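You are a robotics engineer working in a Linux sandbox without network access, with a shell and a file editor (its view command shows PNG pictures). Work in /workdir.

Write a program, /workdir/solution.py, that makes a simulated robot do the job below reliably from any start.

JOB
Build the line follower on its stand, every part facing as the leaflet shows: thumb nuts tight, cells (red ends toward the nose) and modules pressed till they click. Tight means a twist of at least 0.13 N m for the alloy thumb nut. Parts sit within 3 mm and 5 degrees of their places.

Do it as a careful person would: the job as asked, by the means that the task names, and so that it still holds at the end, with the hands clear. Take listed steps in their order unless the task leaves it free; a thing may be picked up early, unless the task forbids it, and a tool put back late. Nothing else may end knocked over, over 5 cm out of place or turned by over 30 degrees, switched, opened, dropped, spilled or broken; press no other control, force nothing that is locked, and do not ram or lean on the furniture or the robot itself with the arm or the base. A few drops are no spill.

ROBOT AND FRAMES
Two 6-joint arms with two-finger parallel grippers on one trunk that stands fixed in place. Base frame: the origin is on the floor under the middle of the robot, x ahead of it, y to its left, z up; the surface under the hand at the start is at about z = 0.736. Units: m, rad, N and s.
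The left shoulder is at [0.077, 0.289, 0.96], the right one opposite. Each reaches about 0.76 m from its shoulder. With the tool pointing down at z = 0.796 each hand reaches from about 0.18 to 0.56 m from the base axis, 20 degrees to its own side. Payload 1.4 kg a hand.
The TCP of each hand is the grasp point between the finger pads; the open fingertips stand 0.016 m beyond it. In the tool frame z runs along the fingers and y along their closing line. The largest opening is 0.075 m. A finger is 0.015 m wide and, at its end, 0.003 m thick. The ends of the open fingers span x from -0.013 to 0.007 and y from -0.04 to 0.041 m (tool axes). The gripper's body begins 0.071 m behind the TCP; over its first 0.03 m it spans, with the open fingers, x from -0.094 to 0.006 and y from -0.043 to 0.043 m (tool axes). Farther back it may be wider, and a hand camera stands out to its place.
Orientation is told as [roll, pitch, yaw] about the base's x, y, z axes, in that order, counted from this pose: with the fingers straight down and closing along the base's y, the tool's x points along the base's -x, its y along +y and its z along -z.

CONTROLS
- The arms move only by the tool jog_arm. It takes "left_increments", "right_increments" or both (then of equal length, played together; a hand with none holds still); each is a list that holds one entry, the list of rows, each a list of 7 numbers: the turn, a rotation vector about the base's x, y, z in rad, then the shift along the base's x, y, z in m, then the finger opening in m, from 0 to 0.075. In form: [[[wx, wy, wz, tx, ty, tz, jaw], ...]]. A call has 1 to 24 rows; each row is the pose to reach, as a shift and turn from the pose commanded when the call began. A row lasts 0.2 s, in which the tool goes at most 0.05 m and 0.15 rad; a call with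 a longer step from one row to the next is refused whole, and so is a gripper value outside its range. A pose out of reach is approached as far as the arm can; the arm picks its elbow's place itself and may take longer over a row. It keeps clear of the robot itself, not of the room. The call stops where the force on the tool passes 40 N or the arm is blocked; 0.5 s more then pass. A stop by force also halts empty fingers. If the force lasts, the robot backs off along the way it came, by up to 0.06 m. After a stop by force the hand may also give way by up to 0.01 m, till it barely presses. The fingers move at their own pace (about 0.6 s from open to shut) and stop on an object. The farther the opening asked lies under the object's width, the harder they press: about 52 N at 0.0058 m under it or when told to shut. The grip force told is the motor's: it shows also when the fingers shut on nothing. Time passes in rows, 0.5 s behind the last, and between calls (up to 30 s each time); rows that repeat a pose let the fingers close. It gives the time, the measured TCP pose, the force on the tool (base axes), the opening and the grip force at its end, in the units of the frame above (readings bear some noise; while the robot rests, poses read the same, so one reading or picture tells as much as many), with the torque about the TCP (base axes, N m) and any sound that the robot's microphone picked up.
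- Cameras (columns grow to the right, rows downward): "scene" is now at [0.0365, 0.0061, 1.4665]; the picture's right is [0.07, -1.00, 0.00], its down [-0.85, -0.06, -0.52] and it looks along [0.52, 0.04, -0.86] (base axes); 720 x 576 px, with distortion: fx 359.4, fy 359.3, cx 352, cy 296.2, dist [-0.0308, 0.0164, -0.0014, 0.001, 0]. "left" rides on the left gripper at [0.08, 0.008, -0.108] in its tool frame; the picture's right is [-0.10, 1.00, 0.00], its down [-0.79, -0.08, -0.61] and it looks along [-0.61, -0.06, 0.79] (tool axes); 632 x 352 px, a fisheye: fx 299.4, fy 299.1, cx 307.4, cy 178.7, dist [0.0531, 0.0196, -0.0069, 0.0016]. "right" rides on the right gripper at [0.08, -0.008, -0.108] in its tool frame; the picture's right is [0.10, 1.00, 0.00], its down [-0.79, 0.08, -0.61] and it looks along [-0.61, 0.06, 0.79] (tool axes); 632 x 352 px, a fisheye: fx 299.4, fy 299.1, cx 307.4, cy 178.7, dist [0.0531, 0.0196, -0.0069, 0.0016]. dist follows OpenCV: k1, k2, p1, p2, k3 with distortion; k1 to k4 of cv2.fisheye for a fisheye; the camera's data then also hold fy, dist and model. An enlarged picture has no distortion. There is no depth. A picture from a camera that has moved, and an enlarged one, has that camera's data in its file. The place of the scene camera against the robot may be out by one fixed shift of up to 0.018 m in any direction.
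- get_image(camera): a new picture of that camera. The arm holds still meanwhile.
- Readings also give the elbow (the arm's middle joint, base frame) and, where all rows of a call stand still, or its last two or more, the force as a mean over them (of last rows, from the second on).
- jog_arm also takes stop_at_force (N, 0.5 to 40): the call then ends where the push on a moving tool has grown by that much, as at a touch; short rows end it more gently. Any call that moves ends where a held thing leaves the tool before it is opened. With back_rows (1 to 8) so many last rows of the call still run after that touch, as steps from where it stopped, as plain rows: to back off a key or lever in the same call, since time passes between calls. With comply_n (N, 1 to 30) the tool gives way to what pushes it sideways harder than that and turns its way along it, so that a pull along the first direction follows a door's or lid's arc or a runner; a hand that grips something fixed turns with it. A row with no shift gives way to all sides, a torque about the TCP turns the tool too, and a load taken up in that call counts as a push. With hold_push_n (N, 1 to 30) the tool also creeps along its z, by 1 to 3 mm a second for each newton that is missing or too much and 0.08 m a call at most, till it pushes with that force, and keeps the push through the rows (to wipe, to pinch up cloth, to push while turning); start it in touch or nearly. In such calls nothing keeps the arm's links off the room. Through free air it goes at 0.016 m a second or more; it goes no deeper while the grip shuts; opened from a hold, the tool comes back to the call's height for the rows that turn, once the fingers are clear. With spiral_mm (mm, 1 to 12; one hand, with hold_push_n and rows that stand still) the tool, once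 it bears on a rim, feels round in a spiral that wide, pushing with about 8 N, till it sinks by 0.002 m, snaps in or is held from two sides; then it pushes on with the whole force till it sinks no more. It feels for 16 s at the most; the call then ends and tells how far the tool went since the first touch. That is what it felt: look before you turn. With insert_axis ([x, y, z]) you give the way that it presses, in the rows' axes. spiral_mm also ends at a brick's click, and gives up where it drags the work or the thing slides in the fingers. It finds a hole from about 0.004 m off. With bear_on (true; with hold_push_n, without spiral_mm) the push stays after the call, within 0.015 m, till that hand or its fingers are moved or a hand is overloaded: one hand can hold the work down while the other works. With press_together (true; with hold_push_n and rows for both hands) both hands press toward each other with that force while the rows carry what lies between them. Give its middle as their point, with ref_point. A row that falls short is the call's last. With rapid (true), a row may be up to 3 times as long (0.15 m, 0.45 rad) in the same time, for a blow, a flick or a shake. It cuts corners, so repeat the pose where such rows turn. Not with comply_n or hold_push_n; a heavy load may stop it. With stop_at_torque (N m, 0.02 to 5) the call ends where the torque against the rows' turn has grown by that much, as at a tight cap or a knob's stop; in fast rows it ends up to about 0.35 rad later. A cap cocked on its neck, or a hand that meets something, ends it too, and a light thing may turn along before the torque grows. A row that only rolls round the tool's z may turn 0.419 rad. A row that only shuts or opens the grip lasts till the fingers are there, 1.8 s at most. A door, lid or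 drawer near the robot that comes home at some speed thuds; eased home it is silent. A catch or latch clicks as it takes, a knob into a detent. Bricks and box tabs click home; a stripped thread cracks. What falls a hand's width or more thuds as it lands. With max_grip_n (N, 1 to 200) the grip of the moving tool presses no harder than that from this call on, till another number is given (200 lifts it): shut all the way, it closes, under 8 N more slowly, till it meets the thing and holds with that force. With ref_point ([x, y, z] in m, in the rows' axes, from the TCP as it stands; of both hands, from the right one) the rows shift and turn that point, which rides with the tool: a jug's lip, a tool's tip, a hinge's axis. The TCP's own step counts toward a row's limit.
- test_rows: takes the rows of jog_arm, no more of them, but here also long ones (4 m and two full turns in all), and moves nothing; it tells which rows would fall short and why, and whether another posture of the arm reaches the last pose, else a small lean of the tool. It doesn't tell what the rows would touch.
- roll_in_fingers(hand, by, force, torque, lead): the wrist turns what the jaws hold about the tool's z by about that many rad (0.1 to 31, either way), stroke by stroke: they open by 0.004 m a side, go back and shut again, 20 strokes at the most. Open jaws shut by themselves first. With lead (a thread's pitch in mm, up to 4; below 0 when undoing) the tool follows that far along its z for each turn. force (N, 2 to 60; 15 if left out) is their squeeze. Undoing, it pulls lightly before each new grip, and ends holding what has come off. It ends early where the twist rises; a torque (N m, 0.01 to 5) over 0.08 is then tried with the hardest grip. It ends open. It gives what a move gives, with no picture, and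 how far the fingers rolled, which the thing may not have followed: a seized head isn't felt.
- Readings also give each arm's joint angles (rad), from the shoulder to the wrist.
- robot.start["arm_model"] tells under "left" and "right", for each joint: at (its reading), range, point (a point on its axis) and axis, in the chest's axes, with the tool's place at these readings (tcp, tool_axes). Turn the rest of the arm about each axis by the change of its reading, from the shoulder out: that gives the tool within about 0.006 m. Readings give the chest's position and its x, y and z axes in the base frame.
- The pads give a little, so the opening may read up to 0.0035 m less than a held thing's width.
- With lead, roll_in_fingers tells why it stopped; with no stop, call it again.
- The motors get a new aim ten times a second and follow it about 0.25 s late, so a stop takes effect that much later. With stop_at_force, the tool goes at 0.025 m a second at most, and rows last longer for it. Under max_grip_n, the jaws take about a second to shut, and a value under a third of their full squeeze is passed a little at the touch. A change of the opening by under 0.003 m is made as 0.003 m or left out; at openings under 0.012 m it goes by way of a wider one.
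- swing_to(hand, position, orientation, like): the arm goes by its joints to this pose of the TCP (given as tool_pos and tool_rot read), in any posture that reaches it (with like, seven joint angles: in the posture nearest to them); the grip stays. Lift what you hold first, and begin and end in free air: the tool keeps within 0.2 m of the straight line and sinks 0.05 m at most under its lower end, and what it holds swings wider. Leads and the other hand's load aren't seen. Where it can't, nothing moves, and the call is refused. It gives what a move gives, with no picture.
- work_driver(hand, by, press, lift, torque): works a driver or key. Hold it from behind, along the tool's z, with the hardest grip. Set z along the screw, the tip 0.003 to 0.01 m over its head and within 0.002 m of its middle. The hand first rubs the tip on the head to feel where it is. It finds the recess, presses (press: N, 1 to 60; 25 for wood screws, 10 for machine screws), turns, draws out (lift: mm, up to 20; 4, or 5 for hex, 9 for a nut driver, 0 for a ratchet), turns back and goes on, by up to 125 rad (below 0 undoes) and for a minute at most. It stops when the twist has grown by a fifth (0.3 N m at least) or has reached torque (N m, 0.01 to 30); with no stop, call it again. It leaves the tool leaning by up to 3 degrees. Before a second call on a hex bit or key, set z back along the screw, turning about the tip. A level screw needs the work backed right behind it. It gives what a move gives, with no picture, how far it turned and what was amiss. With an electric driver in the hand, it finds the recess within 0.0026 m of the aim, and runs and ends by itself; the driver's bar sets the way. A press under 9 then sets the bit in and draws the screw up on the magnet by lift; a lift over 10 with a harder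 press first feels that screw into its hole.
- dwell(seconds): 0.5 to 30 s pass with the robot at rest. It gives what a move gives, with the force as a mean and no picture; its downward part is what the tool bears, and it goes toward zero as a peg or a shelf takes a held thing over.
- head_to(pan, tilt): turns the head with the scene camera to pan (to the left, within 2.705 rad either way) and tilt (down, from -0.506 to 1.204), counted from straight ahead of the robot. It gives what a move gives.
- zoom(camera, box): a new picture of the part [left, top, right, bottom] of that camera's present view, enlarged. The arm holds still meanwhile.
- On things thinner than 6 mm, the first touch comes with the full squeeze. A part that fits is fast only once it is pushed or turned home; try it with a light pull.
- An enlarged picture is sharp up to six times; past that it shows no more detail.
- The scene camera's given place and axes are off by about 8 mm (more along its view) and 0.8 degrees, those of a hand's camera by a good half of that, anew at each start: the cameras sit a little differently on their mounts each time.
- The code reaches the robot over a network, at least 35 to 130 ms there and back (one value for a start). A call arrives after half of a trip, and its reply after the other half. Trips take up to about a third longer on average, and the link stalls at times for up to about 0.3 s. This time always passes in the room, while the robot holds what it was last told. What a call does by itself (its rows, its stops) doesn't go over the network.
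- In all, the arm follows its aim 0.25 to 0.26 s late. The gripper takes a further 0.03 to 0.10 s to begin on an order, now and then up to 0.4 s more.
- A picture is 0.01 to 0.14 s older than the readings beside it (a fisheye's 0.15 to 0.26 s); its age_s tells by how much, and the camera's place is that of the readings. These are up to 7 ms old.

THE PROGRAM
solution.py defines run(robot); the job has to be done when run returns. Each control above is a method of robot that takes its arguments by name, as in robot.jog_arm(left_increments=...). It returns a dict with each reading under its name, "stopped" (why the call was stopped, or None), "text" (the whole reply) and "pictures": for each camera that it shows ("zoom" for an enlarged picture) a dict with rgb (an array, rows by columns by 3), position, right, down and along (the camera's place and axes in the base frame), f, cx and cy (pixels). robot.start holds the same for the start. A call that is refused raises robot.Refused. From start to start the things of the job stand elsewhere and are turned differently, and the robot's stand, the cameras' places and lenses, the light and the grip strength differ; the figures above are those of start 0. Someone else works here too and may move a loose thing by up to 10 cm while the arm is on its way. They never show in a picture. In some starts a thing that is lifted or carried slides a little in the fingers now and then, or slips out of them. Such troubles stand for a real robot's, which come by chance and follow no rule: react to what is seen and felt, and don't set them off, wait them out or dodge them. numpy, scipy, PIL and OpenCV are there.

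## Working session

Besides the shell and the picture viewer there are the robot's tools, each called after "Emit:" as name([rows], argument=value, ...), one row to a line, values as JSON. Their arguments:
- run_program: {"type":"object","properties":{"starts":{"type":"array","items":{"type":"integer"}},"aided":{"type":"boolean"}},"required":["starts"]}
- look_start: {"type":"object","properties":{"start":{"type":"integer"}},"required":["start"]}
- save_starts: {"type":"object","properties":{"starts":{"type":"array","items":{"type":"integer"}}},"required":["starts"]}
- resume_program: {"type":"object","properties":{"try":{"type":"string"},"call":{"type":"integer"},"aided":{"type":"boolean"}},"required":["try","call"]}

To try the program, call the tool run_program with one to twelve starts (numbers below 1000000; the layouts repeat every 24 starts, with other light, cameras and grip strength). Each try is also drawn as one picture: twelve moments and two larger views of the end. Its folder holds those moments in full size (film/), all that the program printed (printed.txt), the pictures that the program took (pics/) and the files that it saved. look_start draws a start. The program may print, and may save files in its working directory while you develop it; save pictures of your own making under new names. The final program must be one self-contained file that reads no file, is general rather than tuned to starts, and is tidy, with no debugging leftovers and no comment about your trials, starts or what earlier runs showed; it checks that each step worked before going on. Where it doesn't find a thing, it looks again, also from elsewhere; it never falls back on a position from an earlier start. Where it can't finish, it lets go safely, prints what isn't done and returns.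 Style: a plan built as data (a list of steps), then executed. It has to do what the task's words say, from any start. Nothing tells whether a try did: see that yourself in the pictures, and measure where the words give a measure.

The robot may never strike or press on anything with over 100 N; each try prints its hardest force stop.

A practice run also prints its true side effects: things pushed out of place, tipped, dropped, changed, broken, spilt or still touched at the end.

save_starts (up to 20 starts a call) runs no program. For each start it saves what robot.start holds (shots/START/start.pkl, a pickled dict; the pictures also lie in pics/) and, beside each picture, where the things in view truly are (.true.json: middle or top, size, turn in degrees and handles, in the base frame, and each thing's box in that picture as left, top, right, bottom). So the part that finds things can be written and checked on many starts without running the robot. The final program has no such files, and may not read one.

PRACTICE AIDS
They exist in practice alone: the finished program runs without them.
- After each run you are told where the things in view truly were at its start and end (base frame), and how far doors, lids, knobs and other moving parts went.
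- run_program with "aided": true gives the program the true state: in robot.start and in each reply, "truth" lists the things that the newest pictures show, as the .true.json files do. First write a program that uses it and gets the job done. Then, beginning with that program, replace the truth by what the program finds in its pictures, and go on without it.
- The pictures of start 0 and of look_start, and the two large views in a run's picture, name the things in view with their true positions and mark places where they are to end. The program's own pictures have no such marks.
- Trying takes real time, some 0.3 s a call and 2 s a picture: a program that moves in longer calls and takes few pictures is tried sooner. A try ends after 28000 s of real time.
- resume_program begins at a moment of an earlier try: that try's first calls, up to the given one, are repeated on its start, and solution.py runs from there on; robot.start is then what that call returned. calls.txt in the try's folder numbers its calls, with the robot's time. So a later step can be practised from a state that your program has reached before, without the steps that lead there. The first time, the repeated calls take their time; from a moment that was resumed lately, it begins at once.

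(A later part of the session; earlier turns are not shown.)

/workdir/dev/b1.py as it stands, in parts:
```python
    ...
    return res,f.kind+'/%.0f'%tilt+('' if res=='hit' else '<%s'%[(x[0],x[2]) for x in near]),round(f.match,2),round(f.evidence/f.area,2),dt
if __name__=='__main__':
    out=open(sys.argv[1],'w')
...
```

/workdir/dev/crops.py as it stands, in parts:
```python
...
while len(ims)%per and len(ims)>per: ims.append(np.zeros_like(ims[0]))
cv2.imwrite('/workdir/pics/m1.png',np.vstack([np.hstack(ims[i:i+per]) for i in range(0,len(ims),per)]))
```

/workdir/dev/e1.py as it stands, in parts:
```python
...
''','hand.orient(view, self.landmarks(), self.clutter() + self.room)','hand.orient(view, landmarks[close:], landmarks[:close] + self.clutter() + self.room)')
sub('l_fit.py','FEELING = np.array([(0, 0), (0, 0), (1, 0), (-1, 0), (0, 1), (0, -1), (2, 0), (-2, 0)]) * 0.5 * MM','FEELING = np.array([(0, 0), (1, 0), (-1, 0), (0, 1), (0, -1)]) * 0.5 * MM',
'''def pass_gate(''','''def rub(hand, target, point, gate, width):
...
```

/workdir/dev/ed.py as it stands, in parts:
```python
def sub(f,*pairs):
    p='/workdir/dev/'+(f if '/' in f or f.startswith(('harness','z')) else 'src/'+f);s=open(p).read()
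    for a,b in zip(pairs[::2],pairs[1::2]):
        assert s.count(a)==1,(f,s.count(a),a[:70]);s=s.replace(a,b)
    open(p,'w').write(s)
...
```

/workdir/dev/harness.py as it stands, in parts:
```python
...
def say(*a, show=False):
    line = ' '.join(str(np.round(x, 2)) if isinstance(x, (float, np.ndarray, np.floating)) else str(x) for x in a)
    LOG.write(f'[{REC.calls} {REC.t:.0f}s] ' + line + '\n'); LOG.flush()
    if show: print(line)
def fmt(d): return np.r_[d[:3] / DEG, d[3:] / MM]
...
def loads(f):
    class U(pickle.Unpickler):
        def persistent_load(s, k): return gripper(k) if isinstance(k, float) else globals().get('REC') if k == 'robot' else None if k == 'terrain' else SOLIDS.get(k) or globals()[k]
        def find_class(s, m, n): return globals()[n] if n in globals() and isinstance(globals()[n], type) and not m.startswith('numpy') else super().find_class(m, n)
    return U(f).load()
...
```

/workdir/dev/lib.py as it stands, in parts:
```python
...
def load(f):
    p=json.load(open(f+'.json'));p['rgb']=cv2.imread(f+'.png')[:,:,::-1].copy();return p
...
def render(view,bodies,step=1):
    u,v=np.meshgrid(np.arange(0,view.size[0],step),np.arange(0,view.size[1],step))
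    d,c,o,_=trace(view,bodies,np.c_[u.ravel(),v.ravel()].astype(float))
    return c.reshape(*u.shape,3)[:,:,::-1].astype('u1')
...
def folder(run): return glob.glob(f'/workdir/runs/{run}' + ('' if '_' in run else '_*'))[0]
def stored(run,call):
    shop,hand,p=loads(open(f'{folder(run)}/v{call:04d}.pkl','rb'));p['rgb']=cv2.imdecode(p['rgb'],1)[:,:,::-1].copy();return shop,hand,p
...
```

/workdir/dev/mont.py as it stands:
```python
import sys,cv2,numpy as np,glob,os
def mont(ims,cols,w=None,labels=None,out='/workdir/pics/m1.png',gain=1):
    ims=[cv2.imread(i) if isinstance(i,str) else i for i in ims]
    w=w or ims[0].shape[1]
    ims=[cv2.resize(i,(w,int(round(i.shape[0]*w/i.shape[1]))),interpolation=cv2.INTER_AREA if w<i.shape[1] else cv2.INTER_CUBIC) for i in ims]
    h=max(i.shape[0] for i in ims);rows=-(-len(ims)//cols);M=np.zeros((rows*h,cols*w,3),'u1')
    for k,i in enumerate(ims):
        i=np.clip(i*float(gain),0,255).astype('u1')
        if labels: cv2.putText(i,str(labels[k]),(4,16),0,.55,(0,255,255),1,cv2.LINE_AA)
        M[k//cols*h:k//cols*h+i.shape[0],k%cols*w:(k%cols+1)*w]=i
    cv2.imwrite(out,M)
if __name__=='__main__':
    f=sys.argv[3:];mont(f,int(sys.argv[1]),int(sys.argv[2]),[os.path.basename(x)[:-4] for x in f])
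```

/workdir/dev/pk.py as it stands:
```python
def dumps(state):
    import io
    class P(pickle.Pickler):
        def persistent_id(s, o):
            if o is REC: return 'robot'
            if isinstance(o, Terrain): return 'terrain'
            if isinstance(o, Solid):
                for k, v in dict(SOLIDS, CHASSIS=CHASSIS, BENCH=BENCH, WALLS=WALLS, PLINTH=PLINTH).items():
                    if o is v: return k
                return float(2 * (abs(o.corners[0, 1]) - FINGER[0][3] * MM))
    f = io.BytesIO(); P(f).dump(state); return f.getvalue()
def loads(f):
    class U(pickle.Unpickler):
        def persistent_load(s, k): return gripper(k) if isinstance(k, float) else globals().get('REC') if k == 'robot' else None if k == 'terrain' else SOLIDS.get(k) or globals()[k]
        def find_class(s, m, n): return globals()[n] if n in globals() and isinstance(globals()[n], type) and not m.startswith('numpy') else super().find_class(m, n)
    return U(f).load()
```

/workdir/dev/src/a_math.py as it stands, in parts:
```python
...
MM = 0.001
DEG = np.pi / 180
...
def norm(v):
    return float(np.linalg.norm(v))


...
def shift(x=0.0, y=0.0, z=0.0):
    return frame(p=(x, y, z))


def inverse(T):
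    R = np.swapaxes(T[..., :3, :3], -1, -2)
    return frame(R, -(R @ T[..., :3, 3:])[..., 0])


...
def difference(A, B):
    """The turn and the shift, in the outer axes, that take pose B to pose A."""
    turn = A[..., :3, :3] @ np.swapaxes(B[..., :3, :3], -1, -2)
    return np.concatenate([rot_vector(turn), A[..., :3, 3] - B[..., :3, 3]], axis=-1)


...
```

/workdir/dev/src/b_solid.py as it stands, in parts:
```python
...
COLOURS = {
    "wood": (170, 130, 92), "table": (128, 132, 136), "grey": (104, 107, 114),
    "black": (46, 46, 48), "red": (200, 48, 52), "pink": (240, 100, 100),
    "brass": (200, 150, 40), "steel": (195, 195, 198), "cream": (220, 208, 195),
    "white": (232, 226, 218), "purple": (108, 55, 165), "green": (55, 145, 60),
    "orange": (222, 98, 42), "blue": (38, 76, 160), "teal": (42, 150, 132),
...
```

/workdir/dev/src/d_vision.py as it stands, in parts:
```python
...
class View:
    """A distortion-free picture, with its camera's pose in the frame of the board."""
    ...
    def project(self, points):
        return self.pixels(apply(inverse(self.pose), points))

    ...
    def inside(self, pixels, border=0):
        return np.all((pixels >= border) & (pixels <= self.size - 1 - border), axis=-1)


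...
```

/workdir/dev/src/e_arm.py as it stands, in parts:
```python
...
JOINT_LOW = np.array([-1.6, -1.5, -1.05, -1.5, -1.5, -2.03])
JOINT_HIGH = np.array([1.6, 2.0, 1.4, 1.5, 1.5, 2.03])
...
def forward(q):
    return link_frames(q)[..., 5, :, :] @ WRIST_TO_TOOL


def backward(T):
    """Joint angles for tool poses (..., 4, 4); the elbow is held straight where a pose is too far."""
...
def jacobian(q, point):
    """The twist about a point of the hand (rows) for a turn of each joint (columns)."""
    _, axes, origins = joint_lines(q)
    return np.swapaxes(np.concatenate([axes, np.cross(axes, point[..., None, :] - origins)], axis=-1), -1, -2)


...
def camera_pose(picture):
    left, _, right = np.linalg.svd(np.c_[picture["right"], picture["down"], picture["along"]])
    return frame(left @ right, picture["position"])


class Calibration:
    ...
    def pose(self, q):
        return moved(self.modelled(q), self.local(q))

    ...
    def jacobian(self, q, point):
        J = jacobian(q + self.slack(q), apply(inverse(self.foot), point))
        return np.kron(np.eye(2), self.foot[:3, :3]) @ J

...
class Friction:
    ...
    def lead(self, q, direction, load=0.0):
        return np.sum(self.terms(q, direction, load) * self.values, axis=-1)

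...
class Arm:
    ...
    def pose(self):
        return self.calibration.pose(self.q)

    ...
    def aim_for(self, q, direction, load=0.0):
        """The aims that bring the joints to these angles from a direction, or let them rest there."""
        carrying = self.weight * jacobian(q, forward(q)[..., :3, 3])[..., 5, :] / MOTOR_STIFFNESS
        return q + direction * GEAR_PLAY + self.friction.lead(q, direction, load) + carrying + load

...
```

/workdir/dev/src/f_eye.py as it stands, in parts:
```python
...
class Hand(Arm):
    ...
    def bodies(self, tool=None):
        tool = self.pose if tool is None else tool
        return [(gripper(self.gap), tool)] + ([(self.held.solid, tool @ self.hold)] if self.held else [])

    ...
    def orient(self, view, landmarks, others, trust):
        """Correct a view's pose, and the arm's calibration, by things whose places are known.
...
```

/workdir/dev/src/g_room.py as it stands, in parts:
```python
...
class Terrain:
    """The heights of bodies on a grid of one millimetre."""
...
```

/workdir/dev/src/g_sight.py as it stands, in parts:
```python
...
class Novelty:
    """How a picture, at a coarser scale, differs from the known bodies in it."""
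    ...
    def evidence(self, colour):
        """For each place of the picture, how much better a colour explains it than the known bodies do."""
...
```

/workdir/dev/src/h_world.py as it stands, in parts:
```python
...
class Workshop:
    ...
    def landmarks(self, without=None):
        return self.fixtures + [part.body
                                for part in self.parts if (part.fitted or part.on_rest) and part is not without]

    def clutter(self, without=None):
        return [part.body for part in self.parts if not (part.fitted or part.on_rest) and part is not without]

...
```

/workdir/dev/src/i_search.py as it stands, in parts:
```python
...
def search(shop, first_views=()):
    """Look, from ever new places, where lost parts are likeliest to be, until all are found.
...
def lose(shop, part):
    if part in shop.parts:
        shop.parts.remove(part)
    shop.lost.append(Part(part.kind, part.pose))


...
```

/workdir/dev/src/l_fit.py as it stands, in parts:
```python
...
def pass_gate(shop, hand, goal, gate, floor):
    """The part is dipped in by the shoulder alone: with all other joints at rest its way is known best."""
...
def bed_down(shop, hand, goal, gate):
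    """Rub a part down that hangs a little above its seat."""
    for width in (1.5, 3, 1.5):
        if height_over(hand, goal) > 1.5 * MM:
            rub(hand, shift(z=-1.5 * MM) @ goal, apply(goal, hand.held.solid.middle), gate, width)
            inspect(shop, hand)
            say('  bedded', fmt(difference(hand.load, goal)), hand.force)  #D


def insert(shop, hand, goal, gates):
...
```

```bash
cd /workdir/dev; cat > g8.py <<'E'
import glob,re,sys,numpy as np
def vec(l):
    return np.array([float(x) for x in re.search(r'\] .*?\[([^\]]*)\]',l).group(1).split()])
rows=[]
for f in sorted(glob.glob('/workdir/runs/0[45]*/log.txt')):
    if int(f.split('/')[3][:3])<int(sys.argv[1]): continue
    last=None;step=''
    for l in open(f):
        if '=== STEP' in l: step=l.split('STEP')[1].strip()
        w=l.split(']',1)[-1].split()
        if not w: continue
        if w[0] in('dipped','seen','down'): last=vec(l)
        elif w[0] in('rubbed','bedded'):
            v=vec(l); rows.append((v[5]-last[5],f.split('/')[3],l.split()[0],w[0],step,last[5],v[5])); last=v
d=np.array([r[0] for r in rows]);print(len(d),np.percentile(d,[5,25,50,75,90,95,99]).round(1))
for r in sorted(rows,reverse=True)[:22]: print(round(r[0],1),*r[1:])
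E
python g8.py 43
```

```text
626 [-5.8 -2.6 -0.5  0.   0.5  1.2  3.7]
8.8 047_start54 [440 rubbed 8 rear nut on the deck 5.62 14.46
6.5 049_start80 [362 rubbed 6 upper deck 13.79 20.29
5.6 048_start66 [186 rubbed 3 nut on the clamp bar 5.52 11.15
4.3 049_start67 [128 bedded 1 far drive unit 2.47 6.79
4.2 047_start54 [430 rubbed 8 rear nut on the deck 5.88 10.11
3.9 046_start28 [443 rubbed 8 rear nut on the deck 7.83 11.76
3.8 048_start66 [162 rubbed 3 nut on the clamp bar 5.87 9.64
3.5 049_start76 [175 rubbed 3 nut on the clamp bar 5.41 8.91
2.9 050_start88 [359 rubbed 5 near cell 8.87 11.78
2.6 049_start76 [165 rubbed 3 nut on the clamp bar 5.52 8.15
2.6 049_start57 [286 rubbed 1 far drive unit 8.37 10.98
2.5 047_start59 [970 rubbed 14 near line sensor 2.34 4.85
2.4 049_start80 [402 rubbed 6 upper deck 12.84 15.2
2.3 047_start59 [163 rubbed 1 far drive unit 8.34 10.69
2.2 046_start32 [182 rubbed 2 clamp bar 16.87 19.09
2.2 047_start65 [1045 rubbed 14 near line sensor 2.53 4.69
2.1 048_start66 [175 rubbed 3 nut on the clamp bar 7.28 9.43
2.1 049_start57 [174 rubbed 1 far drive unit 10.12 12.22
1.9 049_start57 [276 rubbed 1 far drive unit 8.68 10.58
1.8 050_start84 [121 rubbed 2 clamp bar 16.35 18.19
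1.7 049_start57 [162 rubbed 1 far drive unit 6.41 8.13
1.7 049_start57 [474 rubbed 4 far cell 14.92 16.61
```

```bash
cd /workdir/dev; ./L 047_start54 150 | awk '/STEP 8 /,/spanner/' | grep -v -E "look|held" | tail -42; cat > t1.py <<'E'
from lib import *
L=pickle.load(open(folder('047_start54')+'/log.pkl','rb'))
for n in (438,439,440):
    name,args,rep=L[n][:3]
    print(n,name,[k for k in args], rep.get('left_joint angles'), rep.get('left_tool_pos'),rep.get('left_ft_force'),rep.get('time'))
    if name=='jog_arm':
        r=np.array(args['left_increments'][0]); print(np.c_[r[:,:3]/DEG,r[:,3:6]/MM].round(1)); print(rep['text'][:300])
E
python t1.py
```

```text
[411 755s] === STEP 8 rear nut on the deck
[411 755s] start thumb nut 5.27 left width 17.8 33.8 skew 0.0 along [-0.23 0.44 -0.87] tip [-1.68 2.92 3.67] 1
[412 760s] travel left 16 to [110.24 -103.61 44.13] miss [-0.17 -0.21 -0.02 -0.77 -0.68 -3.61] None
[414 760s] study [108.9 -98.81 6.22] [('thum', 0, 509, 246, 0.92), ('thum', 0, 509, 246, 0.92), ('thum', 179, 495, 242, 0.8)]
[414 760s] found off by [-0. -0. 1.18 0.37 0.13 0.]
[415 762s] at grip [0.1 -0.08 0.05 -1.21 0.35 -0.03]
[416 764s] nudge [-1.95 0. 0. 0. 0. 7.82] [-0.59 0.33 -1.89 2.07 -0.5 6.42] 
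[416 764s] settled [0.03 0.12 -0.3 -0.7 0.37 0.3] [2.01 1.25 -1.39]
[417 765s] gripped 16.6 of 17.8 36.7
[419 766s] stop 1.71 True [72. 0. 63.] tilt 0.0 along [-0.25 0.43 -0.87] 33.8
[420 769s] travel left 8 to [73. -2.15 100.29] miss [0.12 -0.25 0.01 -0.73 0.81 -1.5] None
[423 771s] line up [0.81 -0.51 0. 3.16 1.74 3.75] [0.41 -0.25 0. 4.36 2.07 1.87]
[424 773s] nudge [0. -7.28 0. -11.26 4.43 0.] [0. -6.19 2.16 -4.67 5.6 0.] 
[425 773s] line up [0.91 0.01 0.05 1.7 1.79 2.23] [0.46 0. 0.02 2.28 2.61 1.11]
[426 775s] nudge [0. -3.84 0. 0. -3.87 44.45] [0. -7.02 -0.9 -0.92 -0.83 43.8] 
[426 775s] lined [0.58 -0.36 0.74 -0.44 0.81 -0.89]
[427 776s] dipped [-1.39 0.97 -2.24 2.06 0.58 5.25] gate 6.5 [0.64 0.32 2.8]
[428 776s] seen [-1.49 1.14 -2.26 1.33 0.39 5.88]
[430 781s] rubbed [0.85 -0.23 -0.42 0.29 0.26 10.11]
[432 786s] rubbed [0.32 -0.55 -0.37 -1.27 1.32 10.14]
[433 788s] nudge [-5.91 0. 0. 0. 0. -10.08] [-2.01 0.71 1.47 -5.94 0.35 -2.5] 
[434 790s] nudge [-3.88 0. 0. 7.6 0. 0.] [-4.99 0.33 -0.12 1.73 0.25 -1.23] 
[435 790s] line up [-0.32 0.68 0.52 -0.32 -0.54 0.15] [-0.16 0.34 0.17 -0.63 -1.02 0.07]
[436 791s] nudge [0. 0. 0. 0. 1.54 -14.95] [0. -0.87 2.2 -2.61 0. -15.09] 
[436 791s] lined [-0.29 0.56 -0.07 0.06 -0.65 0.12]
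[437 793s] dipped [0.29 -0.71 0.23 -0.42 -1.56 4.68] gate 6.5 [-7.92 -6.09 2.96]
[438 793s] seen [0.32 -0.55 0.23 -0.62 -1.61 5.62]
[440 797s] rubbed [1.11 -0.57 -0.51 2.21 2.61 14.46]
[442 802s] rubbed [0.58 -0.6 -0.57 3.03 1.16 12.26]
[444 804s] line up [0.19 -0.15 -0.13 0.65 -0.52 1.27] [0.09 -0.08 -0.04 0.71 -1.32 0.64]
[445 806s] nudge [-3.81 0. 0. 0. -8.39 -6.66] [-3.9 2.84 -3.51 -0.75 -6.96 -7.45] 
[446 807s] nudge [0. 0. 0. 0. -1.73 -17.11] [0. -0.37 -0.02 -0.15 -2.48 -18.66] 
[446 807s] lined [-0.34 0.12 -0.42 0.04 -0.43 0.22]
[447 809s] dipped [0.45 0.14 1.25 -0.58 0.74 4.5] gate 6.5 [-5.73 -5.06 1.87]
[448 809s] seen [0.43 0.27 1.26 -1.27 0.71 4.8]
[450 813s] rubbed [-0.41 -0.14 -0.5 -0.13 0.35 -0.54]
[450 813s] down [-0.41 -0.14 -0.5 -0.13 0.35 -0.54] [2.7 1.2 -2.6]
[453 817s] located thumb nut 0.96 [-0.47 -0.17 -0.49 -0.29 0.42 -0.39]
[453 817s] spanner left 8 3 pace 0.83 along [-0.13 0.48 -0.87] tip [-0.42 1.58 2.67] 29.8
438 zoom ['camera', 'box'] None None None None
439 jog_arm ['left_increments'] [0.791, 1.077, 0.0, 0.899, 0.969, 2.107, -1.829] [0.5339, -0.0056, 0.8548] [-0.6, -0.3, -0.2] 797.3
[[  0.9  -0.6   3.2   4.9   2.5   3.5]
 [ -3.2  -2.3  -1.1  13.8  -6.9  31.4]
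 [ -2.8  -2.2  -3.3  11.1  -4.5  31.1]
 [ -2.   -2.4  -0.7  -0.5  -5.1  31.6]
 [  1.3  -0.4   2.6  -4.8   0.3   3.7]
 [  0.5  -1.1   1.9   0.5  -6.    4.4]
 [ -3.   -2.3  -2.3  12.5  -9.   31.4]
 [ -2.5  -1.9  -3.2  10.7  -4.8  30.6]
 [  1.1  -0.6   1.7   4.7   9.4   4.1]
 [  0.8  -0.7   2.9  -1.2   0.    4. ]
 [ -2.9  -3.2   0.7   4.5 -10.8  33.1]
 [ -2.8  -2.1  -3.8   3.7 -14.9  30.9]
 [ -2.2  -1.3  -2.4   3.8  -6.8  29.5]
 [  0.9  -0.8   1.3   2.4   1.4   4.3]
 [ -1.8  -2.2  -0.4   9.4  -1.5  32. ]
 [ -1.8  -2.2  -0.4   9.3  -1.5  31.9]]
time: 797.3
left_tool_pos: [0.5339, -0.0056, 0.8548]
left_tool_rot: [0.075, 0.564, -2.543]
left_ft_force: [-0.6, -0.3, -0.2]
left_wrist_torque: [0.04, -0.05, 0.04]
left_finger_gap: 0.0158
left_grasp_force: 59.1
left_joint angles: [0.791, 1.077, 0.0, 0.899, 0.969, 2.107, -1.829]
left_elbow: [0.238, 0
440 zoom ['camera', 'box'] None None None None
```

```bash
cd /workdir/dev; cat > t2.py <<'E'
from lib import *
run=sys.argv[1]; a,b,st=map(int,sys.argv[2:5])
fs=sorted(glob.glob(folder(run)+'/v*.pkl'));last=-99
for f in fs:
    n=int(f[-8:-4])
    if a<=n<=b and n>=last+st:
        shop,hand,p=loads(open(f,'rb'))
        if hand.hand!=sys.argv[5]: continue
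        last=n
        band=(hand.friction.lead(hand.q,np.ones(6))-hand.friction.lead(hand.q,-np.ones(6)))/2
        q0=np.array([-.79,1.08,-.67,.97,.54,1.83])
        b0=(hand.friction.lead(q0,np.ones(6))-hand.friction.lead(q0,-np.ones(6)))/2
        print(n,'band@q0',(b0*1e3).round(0),'sag',(hand.friction.lead(q0,np.zeros(6))*1e3).round(0), 'q',hand.q.round(2))
E
python t2.py 047_start54 60 470 22 left
```

```text
61 band@q0 [ 6. 28. 16. 15. 13. 11.] sag [ 0. -5. -2. -1.  1.  0.] q [-0.09  0.71 -0.16  0.95 -0.02  1.45]
84 band@q0 [ 7. 31. 16. 13. 13. 13.] sag [-1. -8. -2. -1.  0.  1.] q [-0.66  0.92 -0.54  0.88  0.25  0.85]
110 band@q0 [ 7. 32. 15. 12. 15. 13.] sag [-0. -8. -3. -0.  5. -2.] q [-0.35  1.23 -0.9   0.57  0.92  0.89]
142 band@q0 [ 7. 33. 14.  9. 17. 15.] sag [-0. -6. -5. -0.  3. -2.] q [-0.72  0.96 -0.61  0.77 -0.37 -0.69]
243 band@q0 [ 7. 33. 14.  9. 17. 15.] sag [-0. -6. -5. -0.  3. -2.] q [-0.43  0.56  0.26  0.76 -0.16 -1.81]
271 band@q0 [ 7. 37. 13.  9. 20. 13.] sag [-0. -0. -5.  0.  6. -1.] q [-0.51  1.06 -0.66  0.89  0.03  1.03]
295 band@q0 [ 9. 36. 13.  7. 16. 13.] sag [ 1. -2. -3. -1.  1.  1.] q [-0.6   1.03 -0.61  0.98 -0.13  0.96]
335 band@q0 [ 9. 35. 12.  6. 16. 11.] sag [ 1. -1. -2. -2.  1.  2.] q [-0.71  0.84 -0.14  0.83 -0.01 -1.28]
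358 band@q0 [ 7. 35. 11.  7. 14. 13.] sag [ 1. -4. -2. -3.  3.  0.] q [-0.37  0.94 -0.6   1.01  0.    0.12]
411 band@q0 [ 6. 34. 12.  8. 14. 13.] sag [-0. -8. -2. -3.  3.  0.] q [-0.37  0.92 -0.62  1.    0.03  0.23]
435 band@q0 [ 7. 34. 12.  8. 14. 15.] sag [-1. -6. -4. -1.  3. -1.] q [-0.79  1.07 -0.65  0.96 -0.52  1.83]
```

```bash
cd /workdir/dev; cat > t3.py <<'E'
from lib import *
run=sys.argv[1]
for n in map(int,sys.argv[2:]):
    shop,hand,p=stored(run,n)
    band=(hand.friction.lead(hand.q,np.ones(6))-hand.friction.lead(hand.q,-np.ones(6)))/2
    J=hand.calibration.jacobian(hand.q,hand.pose[:3,3])
    print(n,'q',(hand.q*1e3).round(0),'aim-rest',((hand.aim-hand.aim_for(hand.q,np.zeros(6)))*1e3).round(0),'band',(band*1e3).round(0))
print(J[3:].round(2)); print(np.linalg.inv(J)[:,3:].round(1))
E
python t3.py 047_start54 425 428 430 432 435 438 440 442 444 448 450
```

```text
425 q [-788. 1095. -698. 1010. -511. 1824.] aim-rest [  0. -35.  -2. -11.  18.   0.] band [ 6. 35. 12.  7. 17. 12.]
428 q [-788. 1108. -714. 1012. -512. 1868.] aim-rest [ 0. 33. 14. -0. -0. -0.] band [ 6. 34. 12.  7. 18. 12.]
430 q [-788. 1072. -650.  958. -532. 1832.] aim-rest [  5.  -5. -18.  14.  11.   3.] band [ 6. 34. 12.  7. 18. 12.]
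432 q [-786. 1070. -658.  962. -524. 1833.] aim-rest [ 8. -7. -4.  7.  2.  4.] band [ 6. 34. 12.  7. 18. 12.]
435 q [-792. 1072. -651.  960. -523. 1829.] aim-rest [-10.  -0.   0.  11.  -0.   1.] band [ 7. 34. 12.  8. 18. 14.]
438 q [-792. 1080. -648.  958. -524. 1814.] aim-rest [ 0. 40. -1.  1.  1. -0.] band [ 7. 34. 12.  7. 19. 14.]
440 q [-792. 1077. -672.  969. -536. 1828.] aim-rest [ 10. -11.   9.  -1.  10.   7.] band [ 7. 34. 12.  8. 19. 14.]
442 q [-792. 1084. -685.  976. -530. 1828.] aim-rest [ 10. -17.  20.  -7.   4.   4.] band [ 7. 34. 12.  8. 19. 14.]
444 q [-789. 1111. -721. 1011. -528. 1819.] aim-rest [ 10.  26.  -4.   6.   2. -14.] band [ 7. 34. 12.  7. 19. 14.]
448 q [-793. 1121. -721. 1010. -539. 1793.] aim-rest [ 0. 41. -4.  4.  1. -0.] band [ 7. 34. 12.  7. 19. 13.]
450 q [-790. 1105. -677.  970. -522. 1824.] aim-rest [  7. -35.   9.  -0.  -4.   7.] band [ 7. 34. 12.  7. 19. 13.]
[[-0.43 -0.1  -0.19 -0.15  0.09  0.04]
 [ 0.33 -0.07 -0.15 -0.13 -0.09  0.02]
 [ 0.   -0.51 -0.28 -0.03 -0.12 -0.  ]]
[[-1.3  1.5  0. ]
 [ 5.   3.6 -1.2]
 [-9.7 -6.9 -1.8]
 [ 5.4  2.5  2.9]
 [-0.1  0.1  0. ]
 [-1.4  1.7  0. ]]
```

```bash
cd /workdir/runs; ls -d 04[3-9]* 05* | wc -l; cat 04[3-9]*/log.txt 05*/log.txt | grep TROUBLE | sed 's/.*TROUBLE //' | cut -c1-70 | sort | uniq -c | sort -rn | head -40; grep -l "slipped out" 0[345]*/log.txt | while read f; do echo -n "${f%/*}: "; grep -B3 "slipped out" $f | grep -v -E "look|held" | awk '{printf "%s %s | ", $3, $5}' | cut -c1-150; echo; done | grep . | tail -22
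```

```text
74
     16 the driver does not click
     15 the thumb nut is no longer where it was
      8 there is no place to put the clamp bar down
      8 the drive unit slipped out of the fingers
      7 there is no way to grip the cell
      7 the line sensor is no longer where it was
      7 the fingers do not get round the drive unit
      6 the thumb nut does not sit right
      6 the fingers do not get round the thumb nut
      6 the cell is no longer where it was
      5 the line sensor does not show in the fingers
      5 the fingers do not get round the cell
      5 the fingers do not get round the buzzer
      5 the buzzer does not click
      4 there is no way to grip the thumb nut
      4 the range sensor is no longer where it was
      4 the fingers have missed the thumb nut
      4 the fingers have lost the thumb nut
      4 the cell has slid in the fingers
      4 no drive unit is to be found
      3 the range sensor does not click
      3 the fingers do not get round the range sensor
      3 the fingers do not get round the driver
      3 the drive unit is no longer where it was
      3 the drive unit does not go into its seat
      3 the deck slipped out of the fingers
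      2 there is no way to grip the deck
      2 the range sensor does not go into its seat
      2 the line sensor does not go into its seat
      2 the fingers have missed the cell
      2 the fingers do not get round the deck
      2 the driver is no longer where it was
      2 the cell slipped out of the fingers
      2 the cell does not go into its seat
      2 the cell does not click
      1 the thumb nut is never where it was seen
      1 the thumb nut does not go into its seat
      1 the range sensor does not lie in the mouth of its seat
      1 the line sensor slipped out of the fingers
      1 the line sensor has slid in the fingers
046_start32: settled 0.16 | gripped of | TROUBLE cell | 
047_start51: stop True | TROUBLE drive | 
047_start53: settled 0.37 | gripped of | TROUBLE drive | 
047_start57: stop True | TROUBLE drive | 
048_start60: stop False | TROUBLE deck | 
048_start66: TROUBLE deck | stop False | TROUBLE deck | 
049_start63: stop True | TROUBLE deck | 
049_start66: stop True | TROUBLE drive | 
049_start80: settled 0.44 | gripped of | TROUBLE clamp | 
049_start85: TROUBLE line | stop False | TROUBLE line | 
049_start86: settled 0.06 | gripped of | TROUBLE drive | 
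049_start95: stop True | TROUBLE drive | 
050_start73: settled -0.5 | gripped of | TROUBLE cell | 
050_start83: stop True | TROUBLE drive | 
050_start94: stop True | TROUBLE drive | 
```

```bash
cd /workdir/runs; grep -E "TROUBLE.*(nut does not|lost the thumb|round the thumb|missed the thumb|grip the thumb)" 04[3-9]*/log.txt 05*/log.txt | sed 's/\/log.txt//; s/TROUBLE //' | cut -c1-100; echo; grep TROUBLE 05[04]*/log.txt | grep -v -E "start72|no longer" | sed 's/\/log.txt//; s/TROUBLE //' | cut -c1-100; cd ../dev; ./L 054_start126 170 | grep -B9 -A12 "lost the thumb" | grep -v -E "look|held"
```

```text
044_start31:[359 599s] the fingers do not get round the thumb nut
044_start31:[368 615s] the fingers do not get round the thumb nut
044_start31:[377 632s] the fingers do not get round the thumb nut
044_start31:[389 652s] the fingers do not get round the thumb nut
044_start31:[398 669s] the fingers do not get round the thumb nut
044_start32:[424 681s] the thumb nut does not sit right
044_start32:[444 706s] the thumb nut does not sit right
044_start32:[461 727s] the thumb nut does not sit right
044_start32:[481 751s] the thumb nut does not sit right
044_start32:[501 778s] the thumb nut does not sit right
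046_start31:[221 373s] the fingers have lost the thumb nut
046_start47:[419 814s] the fingers have missed the thumb nut
046_start47:[467 890s] the thumb nut does not sit right
047_start50:[724 1487s] the fingers have missed the thumb nut
047_start50:[874 1799s] the fingers have missed the thumb nut
047_start61:[244 467s] the fingers have lost the thumb nut
047_start61:[490 921s] the fingers do not get round the thumb nut
048_start53:[462 828s] the fingers have missed the thumb nut
048_start57:[462 922s] there is no way to grip the thumb nut
048_start57:[462 922s] there is no way to grip the thumb nut
048_start57:[462 922s] there is no way to grip the thumb nut
048_start57:[462 922s] there is no way to grip the thumb nut
048_start68:[540 961s] the fingers have lost the thumb nut
050_start75:[479 867s] the thumb nut does not go into its seat
054_start126:[488 861s] the fingers have lost the thumb nut

050_start73:[71 122s] the fingers do not get round the drive unit
050_start73:[266 445s] the cell slipped out of the fingers
050_start75:[479 867s] the thumb nut does not go into its seat
050_start83:[81 179s] the drive unit slipped out of the fingers
050_start83:[378 734s] the cell has slid in the fingers
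050_start88:[670 1247s] the driver does not click
050_start89:[116 243s] the fingers do not get round the drive unit
050_start89:[658 1224s] the driver does not click
050_start94:[116 254s] the drive unit slipped out of the fingers
054_start126:[488 861s] the fingers have lost the thumb nut
054_start126:[628 1119s] the fingers do not get round the driver
[477 836s] nudge [0. 6.03 0. 0. 0. 3.46] [0. 2.04 1.96 -1.89 0.08 1.87] 
[478 838s] stroke [0.82 0.93 3.12] -0.02 7.02 4.1 gap 16.1 16.8 twist 0.04 [0.48 -0.43 2.67 0.9 1.74]
[480 844s] stroke [-0.28 1.14 1.49] -0.03 7.04 3.86 gap 16.9 21.9 twist 0.02 [0.37 -0.66 3. 1.05 1.71]
[482 849s] nudge [0. 0. 0. 14.59 0. 0.] [0. -1.93 2.39 11.67 0. 0.43] 
[483 851s] stroke [2.48 2.83 0.71] -0.02 7.03 3.63 gap 16.7 21.9 twist 0.06 [0.32 -0.23 2.11 1.38 0.88]
[485 856s] nudge [0. 0. 0. 10.72 6.1 0.] [0. -1.12 -5.57 13.14 7.81 0.] 
[486 857s] nudge [0. 6.15 0. 0. -2.07 0.] [0. 13.62 -22.38 4.71 0. 0.] 
[487 858s] nudge [0. 0. 0. 14.16 0. 0.] [0. -1.42 -36.09 37.49 -0.2 0.] 
[488 861s] stroke [0.83 2.64 1.71] -0.03 7.03 3.39 gap 14.6 0.1 twist 0.07 [-0.53 -0.53 1.64 -5. 10.08]
[488 861s] TROUBLE the fingers have lost the thumb nut
[489 862s] spanner left 8 3 pace 0.94 along [-0.11 0.41 -0.91] tip [-0.04 0.15 4.81] 27.8
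[490 864s] travel left 9 to [69.91 -5.48 97.48] miss [-0.14 -0.22 0.27 1.22 0.24 -0.22] None
[491 864s] located thumb nut 0.88 [0.06 0.31 0.02 0.07 -0.03 0.19]
[494 870s] nudge [0. 4.68 0. 12.78 0. 0.] [0. 14.2 -11.58 23.28 0. 0.] 
[495 873s] stroke [2.69 2.88 2.98] -0.03 7.03 3.39 gap 16.5 15.7 twist 0.07 [0.47 0.15 0.52 1.05 -1.32]
[497 877s] nudge [0. 7.51 0. 0. 0. 5.45] [0. -0.29 0.4 -1. 0. 9.01] 
[498 878s] nudge [0. 7.51 0. 0. 1.77 3.86] [0. 4.84 -0.67 -0.47 0. 2.78] 
[499 881s] stroke [0.93 1.04 3.87] -0.0 7.02 3.15 gap 16.9 22.9 twist 0.06 [0.53 -0.52 2.65 0.74 1.57]
[501 886s] nudge [0. 7.21 0. 0. 0. 8.15] [0. 8.64 -8.96 2.42 -0.22 6.06] 
[502 888s] stroke [1.34 0.88 3.72] -0.01 7.04 2.92 gap 16.3 16.5 twist 0.06 [0.44 -0.42 3.86 1.39 1.71]
[504 893s] nudge [0. 8.66 0. 14.66 4.42 0.] [0. 16.14 -16.63 28.29 5.65 0.] 
```

```bash
cd /workdir/dev; cat > g9.py <<'E'
import glob,re,sys,numpy as np,collections
S=collections.defaultdict(list)
for f in sorted(glob.glob('/workdir/runs/0*/log.txt')):
    k=int(f.split('/')[3][:3])
    if not int(sys.argv[1])<=k<=int(sys.argv[2]): continue
    step=None;c=None
    for l in open(f):
        if '=== STEP' in l: step=l.split('STEP')[1].strip(); c=collections.Counter(); S[step].append((f.split('/')[3],c))
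        w=l.split(']',1)[-1].split()
        if w and c is not None: c[w[0]]+=1
for s,v in S.items():
    o=f'{s[:22]:22} n{len(v):3}'
    for key in ('dipped','rubbed','bedded'):
        a=np.array([c[key] for _,c in v]); o+=f' | {key} mean {a.mean():.1f} top {sorted(a.tolist())[-4:]}'
    print(o, max(v,key=lambda x:x[1]['rubbed'])[0])
E
python g9.py 50 54; python g9.py 47 49 | grep nut
```

```text
0 near drive unit      n 15 | dipped mean 2.0 top [2, 2, 2, 2] | rubbed mean 0.3 top [1, 1, 1, 2] | bedded mean 0.0 top [0, 0, 0, 0] 050_start94
1 far drive unit       n 15 | dipped mean 2.1 top [2, 2, 2, 3] | rubbed mean 0.5 top [1, 2, 2, 3] | bedded mean 0.0 top [0, 0, 0, 0] 050_start75
2 clamp bar            n 15 | dipped mean 2.3 top [3, 3, 3, 4] | rubbed mean 0.9 top [2, 2, 2, 4] | bedded mean 0.1 top [0, 0, 0, 1] 050_start84
3 nut on the clamp bar n 15 | dipped mean 1.4 top [2, 2, 3, 3] | rubbed mean 1.1 top [3, 4, 4, 5] | bedded mean 0.1 top [0, 0, 0, 1] 050_start89
4 far cell             n 15 | dipped mean 2.0 top [2, 2, 2, 3] | rubbed mean 0.5 top [1, 1, 2, 4] | bedded mean 0.0 top [0, 0, 0, 0] 050_start82
5 near cell            n 15 | dipped mean 2.6 top [2, 2, 6, 7] | rubbed mean 1.5 top [1, 2, 9, 9] | bedded mean 0.0 top [0, 0, 0, 0] 050_start83
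6 upper deck           n 15 | dipped mean 1.1 top [1, 1, 1, 3] | rubbed mean 0.4 top [0, 1, 1, 4] | bedded mean 0.3 top [1, 1, 1, 1] 050_start74
7 front nut on the dec n 15 | dipped mean 1.4 top [1, 1, 1, 7] | rubbed mean 1.1 top [1, 1, 1, 13] | bedded mean 0.0 top [0, 0, 0, 0] 050_start75
8 rear nut on the deck n 15 | dipped mean 1.0 top [1, 1, 1, 1] | rubbed mean 0.3 top [1, 1, 1, 2] | bedded mean 0.0 top [0, 0, 0, 0] 050_start89
9 buzzer               n 15 | dipped mean 1.1 top [1, 1, 2, 2] | rubbed mean 0.0 top [0, 0, 0, 0] | bedded mean 0.0 top [0, 0, 0, 0] 050_start72
10 driver              n 15 | dipped mean 1.1 top [1, 1, 2, 2] | rubbed mean 0.1 top [0, 0, 0, 2] | bedded mean 0.0 top [0, 0, 0, 0] 050_start88
11 controller          n 15 | dipped mean 1.1 top [1, 1, 1, 3] | rubbed mean 0.4 top [0, 0, 2, 4] | bedded mean 0.0 top [0, 0, 0, 0] 050_start73
12 range sensor        n 15 | dipped mean 1.3 top [1, 1, 1, 5] | rubbed mean 0.0 top [0, 0, 0, 0] | bedded mean 0.0 top [0, 0, 0, 0] 050_start72
13 far line sensor     n 15 | dipped mean 1.0 top [1, 1, 1, 1] | rubbed mean 0.0 top [0, 0, 0, 0] | bedded mean 0.0 top [0, 0, 0, 0] 050_start72
14 near line sensor    n 15 | dipped mean 1.0 top [1, 1, 1, 1] | rubbed mean 0.0 top [0, 0, 0, 0] | bedded mean 0.0 top [0, 0, 0, 0] 050_start72
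3 nut on the clamp bar n 33 | dipped mean 1.2 top [1, 3, 3, 4] | rubbed mean 0.9 top [2, 4, 5, 7] | bedded mean 0.0 top [0, 0, 0, 1] 048_start66
7 front nut on the dec n 32 | dipped mean 1.1 top [1, 1, 3, 3] | rubbed mean 0.5 top [2, 2, 4, 5] | bedded mean 0.1 top [0, 0, 0, 3] 048_start51
8 rear nut on the deck n 31 | dipped mean 1.0 top [1, 1, 3, 3] | rubbed mean 0.6 top [1, 1, 5, 6] | bedded mean 0.1 top [0, 0, 0, 3] 047_start48
```

```bash
cd /workdir/dev; python - <<'E'
from ed import sub
sub('l_fit.py','''    """Rub a part down that hangs a little above its seat."""''','''    """Rub a part down that hangs a little above its seat; if that lifts it out, it is led in again."""''',
'''            say('  bedded', fmt(difference(hand.load, goal)), hand.force)  #D
''','''            say('  bedded', fmt(difference(hand.load, goal)), hand.force)  #D
            pass_gate(shop, hand, goal, gate, 0)
''')
E
grep -n -A9 "def bed_down" src/l_fit.py; grep -n -i -B1 -A6 "thumb nut" src/c_kit.py | head -70; grep -n -A6 "^COLOURS" src/*.py; grep -n -A22 "^def stances" src/*.py
```

```text
176:def bed_down(shop, hand, goal, gate):
177-    """Rub a part down that hangs a little above its seat; if that lifts it out, it is led in again."""
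178-    for width in (1.5, 3, 1.5):
179-        if height_over(hand, goal) > 1.5 * MM:
180-            rub(hand, shift(z=-1.5 * MM) @ goal, apply(goal, hand.held.solid.middle), gate, width)
181-            inspect(shop, hand)
182-            say('  bedded', fmt(difference(hand.load, goal)), hand.force)  #D
183-            pass_gate(shop, hand, goal, gate, 0)
184-
185-
136-
137:SOLIDS = {"drive unit": Solid(drive_unit()), "clamp bar": Solid(clamp_bar()), "thumb nut": Solid(thumb_nut()),
138-          "cell": Solid(cell()), "deck": Solid(deck()), "buzzer": Solid(buzzer()), "driver": Solid(driver()),
139-          "controller": Solid(controller()), "range sensor": Solid(range_sensor()), "line sensor": Solid(line_sensor())}
140-BENCH, CHASSIS = Solid(bench()), Solid(chassis())
141-
142-# The parts that wait on rests of the bench, and where the rests hold them.
143-RESTS = [("drive unit", shift(-0.2171, 0.0504, 0.0325)), ("drive unit", shift(-0.3171, 0.0504, 0.0325)),
--
146-
147:LOOSE = ["cell"] * 2 + ["thumb nut"] * 3 + ["line sensor"] * 2 + ["buzzer", "driver", "controller", "range sensor"]
148-WEIGHTS = {"drive unit": 0.7, "cell": 0.45, "deck": 0.35}
149-
150-
151-def spins(axis, count):
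152-    return frame(rot_axis(axis, np.arange(count) * 2 * np.pi / count))
153-
--
156-SYMMETRIES = {kind: spins(2, 1) for kind in SOLIDS} | {
157:    "thumb nut": spins(2, 24), "cell": spins(0, 36), "drive unit": spins(1, 36),
158-    "line sensor": spins(2, 2), "buzzer": spins(2, 2),
159-    "clamp bar": np.vstack([spins(2, 2), spins(2, 2) @ frame(rot_y(np.pi), (0, 0, 0.006))])}
160-
161-
162-def overturned(kind, pose):
163-    """The poses in which a part looks almost the same: a nut's collar shows little."""
164:    return [pose @ frame(rot_x(np.pi), (0, 0, 0.012))] if kind == "thumb nut" else []
165-
166-
167-@cache
168-def stances(kind):
169-    """The turns in which a part can lie on a flat top, each with whether it lies there firmly."""
170-    solid = SOLIDS[kind]
src/b_solid.py:5:COLOURS = {
src/b_solid.py-6-    "wood": (170, 130, 92), "table": (128, 132, 136), "grey": (104, 107, 114),
src/b_solid.py-7-    "black": (46, 46, 48), "red": (200, 48, 52), "pink": (240, 100, 100),
src/b_solid.py-8-    "brass": (200, 150, 40), "steel": (195, 195, 198), "cream": (220, 208, 195),
src/b_solid.py-9-    "white": (232, 226, 218), "purple": (108, 55, 165), "green": (55, 145, 60),
src/b_solid.py-10-    "orange": (222, 98, 42), "blue": (38, 76, 160), "teal": (42, 150, 132),
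src/b_solid.py-11-    "yellow": (205, 155, 25), "bore": (70, 62, 55), "finger": (52, 48, 46), "maroon": (80, 18, 20),
src/c_kit.py:168:def stances(kind):
src/c_kit.py-169-    """The turns in which a part can lie on a flat top, each with whether it lies there firmly."""
src/c_kit.py-170-    solid = SOLIDS[kind]
src/c_kit.py-171-    masses = [ConvexHull(piece.corners).volume for piece in solid.pieces]
src/c_kit.py-172-    corners = solid.corners - np.average([piece.corners.mean(0) for piece in solid.pieces], axis=0, weights=masses)
src/c_kit.py-173-    around = rot_z(np.arange(24) * np.pi / 12)
src/c_kit.py-174-    slack = (0.12 if len(SYMMETRIES[kind]) > 4 else 0.01) * MM
src/c_kit.py-175-    downs, found = [], []
src/c_kit.py-176-    for down in sorted(ConvexHull(corners).equations[:, :3], key=lambda down: np.max(corners @ down)):
src/c_kit.py-177-        R = rot_between(down, -UP)
src/c_kit.py-178-        heights = [-np.min(corners @ R.T @ (around @ rot_x(tip)[2]).T, axis=0).max() for tip in np.arange(21) * DEG]
src/c_kit.py-179-        known = any(np.max(SYMMETRIES[kind][:, :3, :3] @ other @ down) > np.cos(9 * DEG) for other in downs)
src/c_kit.py-180-        if not known and min(heights[:9]) > heights[0] - slack:
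src/c_kit.py-181-            downs.append(down)
src/c_kit.py-182-            found.append((R, min(heights) > heights[0] - slack))
src/c_kit.py-183-    return found
src/c_kit.py-184-
src/c_kit.py-185-
src/c_kit.py-186-def headings(kind, R, spacing):
src/c_kit.py-187-    """A stance turned about the vertical in even steps, as far as that makes a difference."""
src/c_kit.py-188-    same = sum(norm(R @ S[:3, :3] @ R.T @ UP - UP) < 0.01 for S in SYMMETRIES[kind])
src/c_kit.py-189-    return rot_z(np.arange(0, 2 * np.pi / same - 0.01, spacing)) @ R
src/c_kit.py-190-
```

```bash
cd /workdir/dev; grep -n -A7 "def thumb_nut" src/c_kit.py; N=$(ls ../runs/053_start102/pics | grep png | cut -d_ -f1 | sort -n | awk '$1>=709 && $1<=1000'); for n in $N; do python - <<E
import json
j=json.load(open('/workdir/runs/053_start102/pics/${n}_zoom.json'))
if j['f']<420: print('$n',end=' ')
E
done; echo; cat > t4.py <<'E'
from lib import *
def setup(n,run='053_start102',base=('054_start102',428)):
    shop,hand,_=stored(*base);shop.ground=Terrain(shop.fixtures+shop.room)
    for p in list(shop.parts):
        if p.kind=='thumb nut' and not p.fitted: p.pose=shift(.072,0,.065); lose(shop,p)
    p=load(f'/workdir/runs/{run}/pics/{n:03d}_zoom')
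    best=None
    for hand in shop.hands:
        T=inverse(hand.stand)@camera_pose(p)@inverse(hand.told_mount); q=backward(T)
        if norm(forward(q)[:3,3]-T[:3,3])>0.002 or np.any(q<JOINT_LOW-.1) or np.any(q>JOINT_HIGH+.1): continue
        hand.q=hand.aim=hand.motors=q; hand.gap=0.015
        view=View(p,hand.camera); log=[]
        globals()['say']=lambda *a,**k: log.append(a)
        import lib; lib.say=globals()['say']
        hand.orient(view,shop.landmarks(),shop.clutter()+shop.room,1)
        if best is None or log[-1][1]>best[0]: best=(log[-1][1],hand,view)
    return shop,best[1],best[2],best[0]
if __name__=='__main__':
    ims=[]
    for n in map(int,sys.argv[1:]):
        shop,hand,view,m=setup(n)
        at=view.project(np.array([.094,0,.062]))
        if not view.inside(at[None],20)[0]: continue
        print(n,hand.hand,round(m,2),view.f,at)
        h=int(view.f*.05/norm(view.pose[:3,3]-[.094,0,.062]))
        nov=Novelty(view,shop.landmarks()+shop.clutter()+shop.room+hand.bodies(),2,8)
        ev=nov.evidence(0.8*np.array(COLOURS['steel']))
        a=np.clip(view.rgb[...,::-1]*(130/view.level),0,255).astype('u1'); b=cv2.resize(np.dstack([np.clip(128+80*ev,0,255)]*3).astype('u1'),None,fx=2,fy=2,interpolation=0)
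        c=render(view,shop.landmarks()+hand.bodies())
        ims.append(np.vstack([cv2.resize(cv2.getRectSubPix(i,(2*h,2*h),tuple(map(float,at))),(200,200),interpolation=cv2.INTER_CUBIC) for i in (a,c,b)]))
        cv2.putText(ims[-1],str(n),(3,14),0,.5,(0,255,255),1)
    cv2.imwrite('/workdir/pics/m1.png',np.hstack(ims[:8]))
E
```

```text
87:def thumb_nut():
88-    return [rod("z", 0, 0, 8.75, 3, 12, "steel"), rod("z", 0, 0, 5.55, 0, 3, "steel"),
89-            rod("z", 0, 0, 2.75, -0.02, 12.02, "bore", sides=16)]
90-
91-
92-def cell():
93-    return [rod("x", 0, 0, 9, -23.6, 32.5, "green"), rod("x", 0, 0, 9, -31.3, -23.6, "red"),
94-            rod("x", 0, 0, 3.9, -33, -31.3, "steel", sides=12)]
716 724 729 733 739 741 747 750 755 758 763 769 770 773 778 783 787 790 792 796 800 807 809 813 817 819 822 823 828 832 837 841 845 848 851 853 857 861 867 873 875 877 880 886 888 890 897 903 905 909 911 917 919 923 927 929 932 937 943 946 951 955 956 961 963 966 972 976 978 980 983 987 992 998 1000 
```

```bash
cd /workdir/dev; time python t4.py 711 713 716 724 729 733 739 741 747 750 755 758 763 769 770 773 778 783
```

```text
711 left 0.68 852.7 [376.582 425.998]
713 left 0.71 874.8 [354.314 361.296]
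716 left 0.8 269.6 [340.349 335.382]
724 left 0.85 255.0 [318.048 418.837]
729 left 0.74 252.8 [245.972 218.742]
733 left 0.71 258.6 [392.684 587.938]
739 right 0.96 257.1 [346.926 588.794]
741 right 0.8 256.3 [341.375 419.463]
750 left 0.74 222.3 [128.62  554.382]
755 right 0.82 222.8 [326.147 517.926]
758 right 0.75 221.3 [376.376 395.23 ]
770 right 0.5 414.1 [363.633 580.104]
773 right 0.76 219.9 [357.405 407.087]
real	0m11.176s
user	0m16.616s
sys	0m0.551s
```

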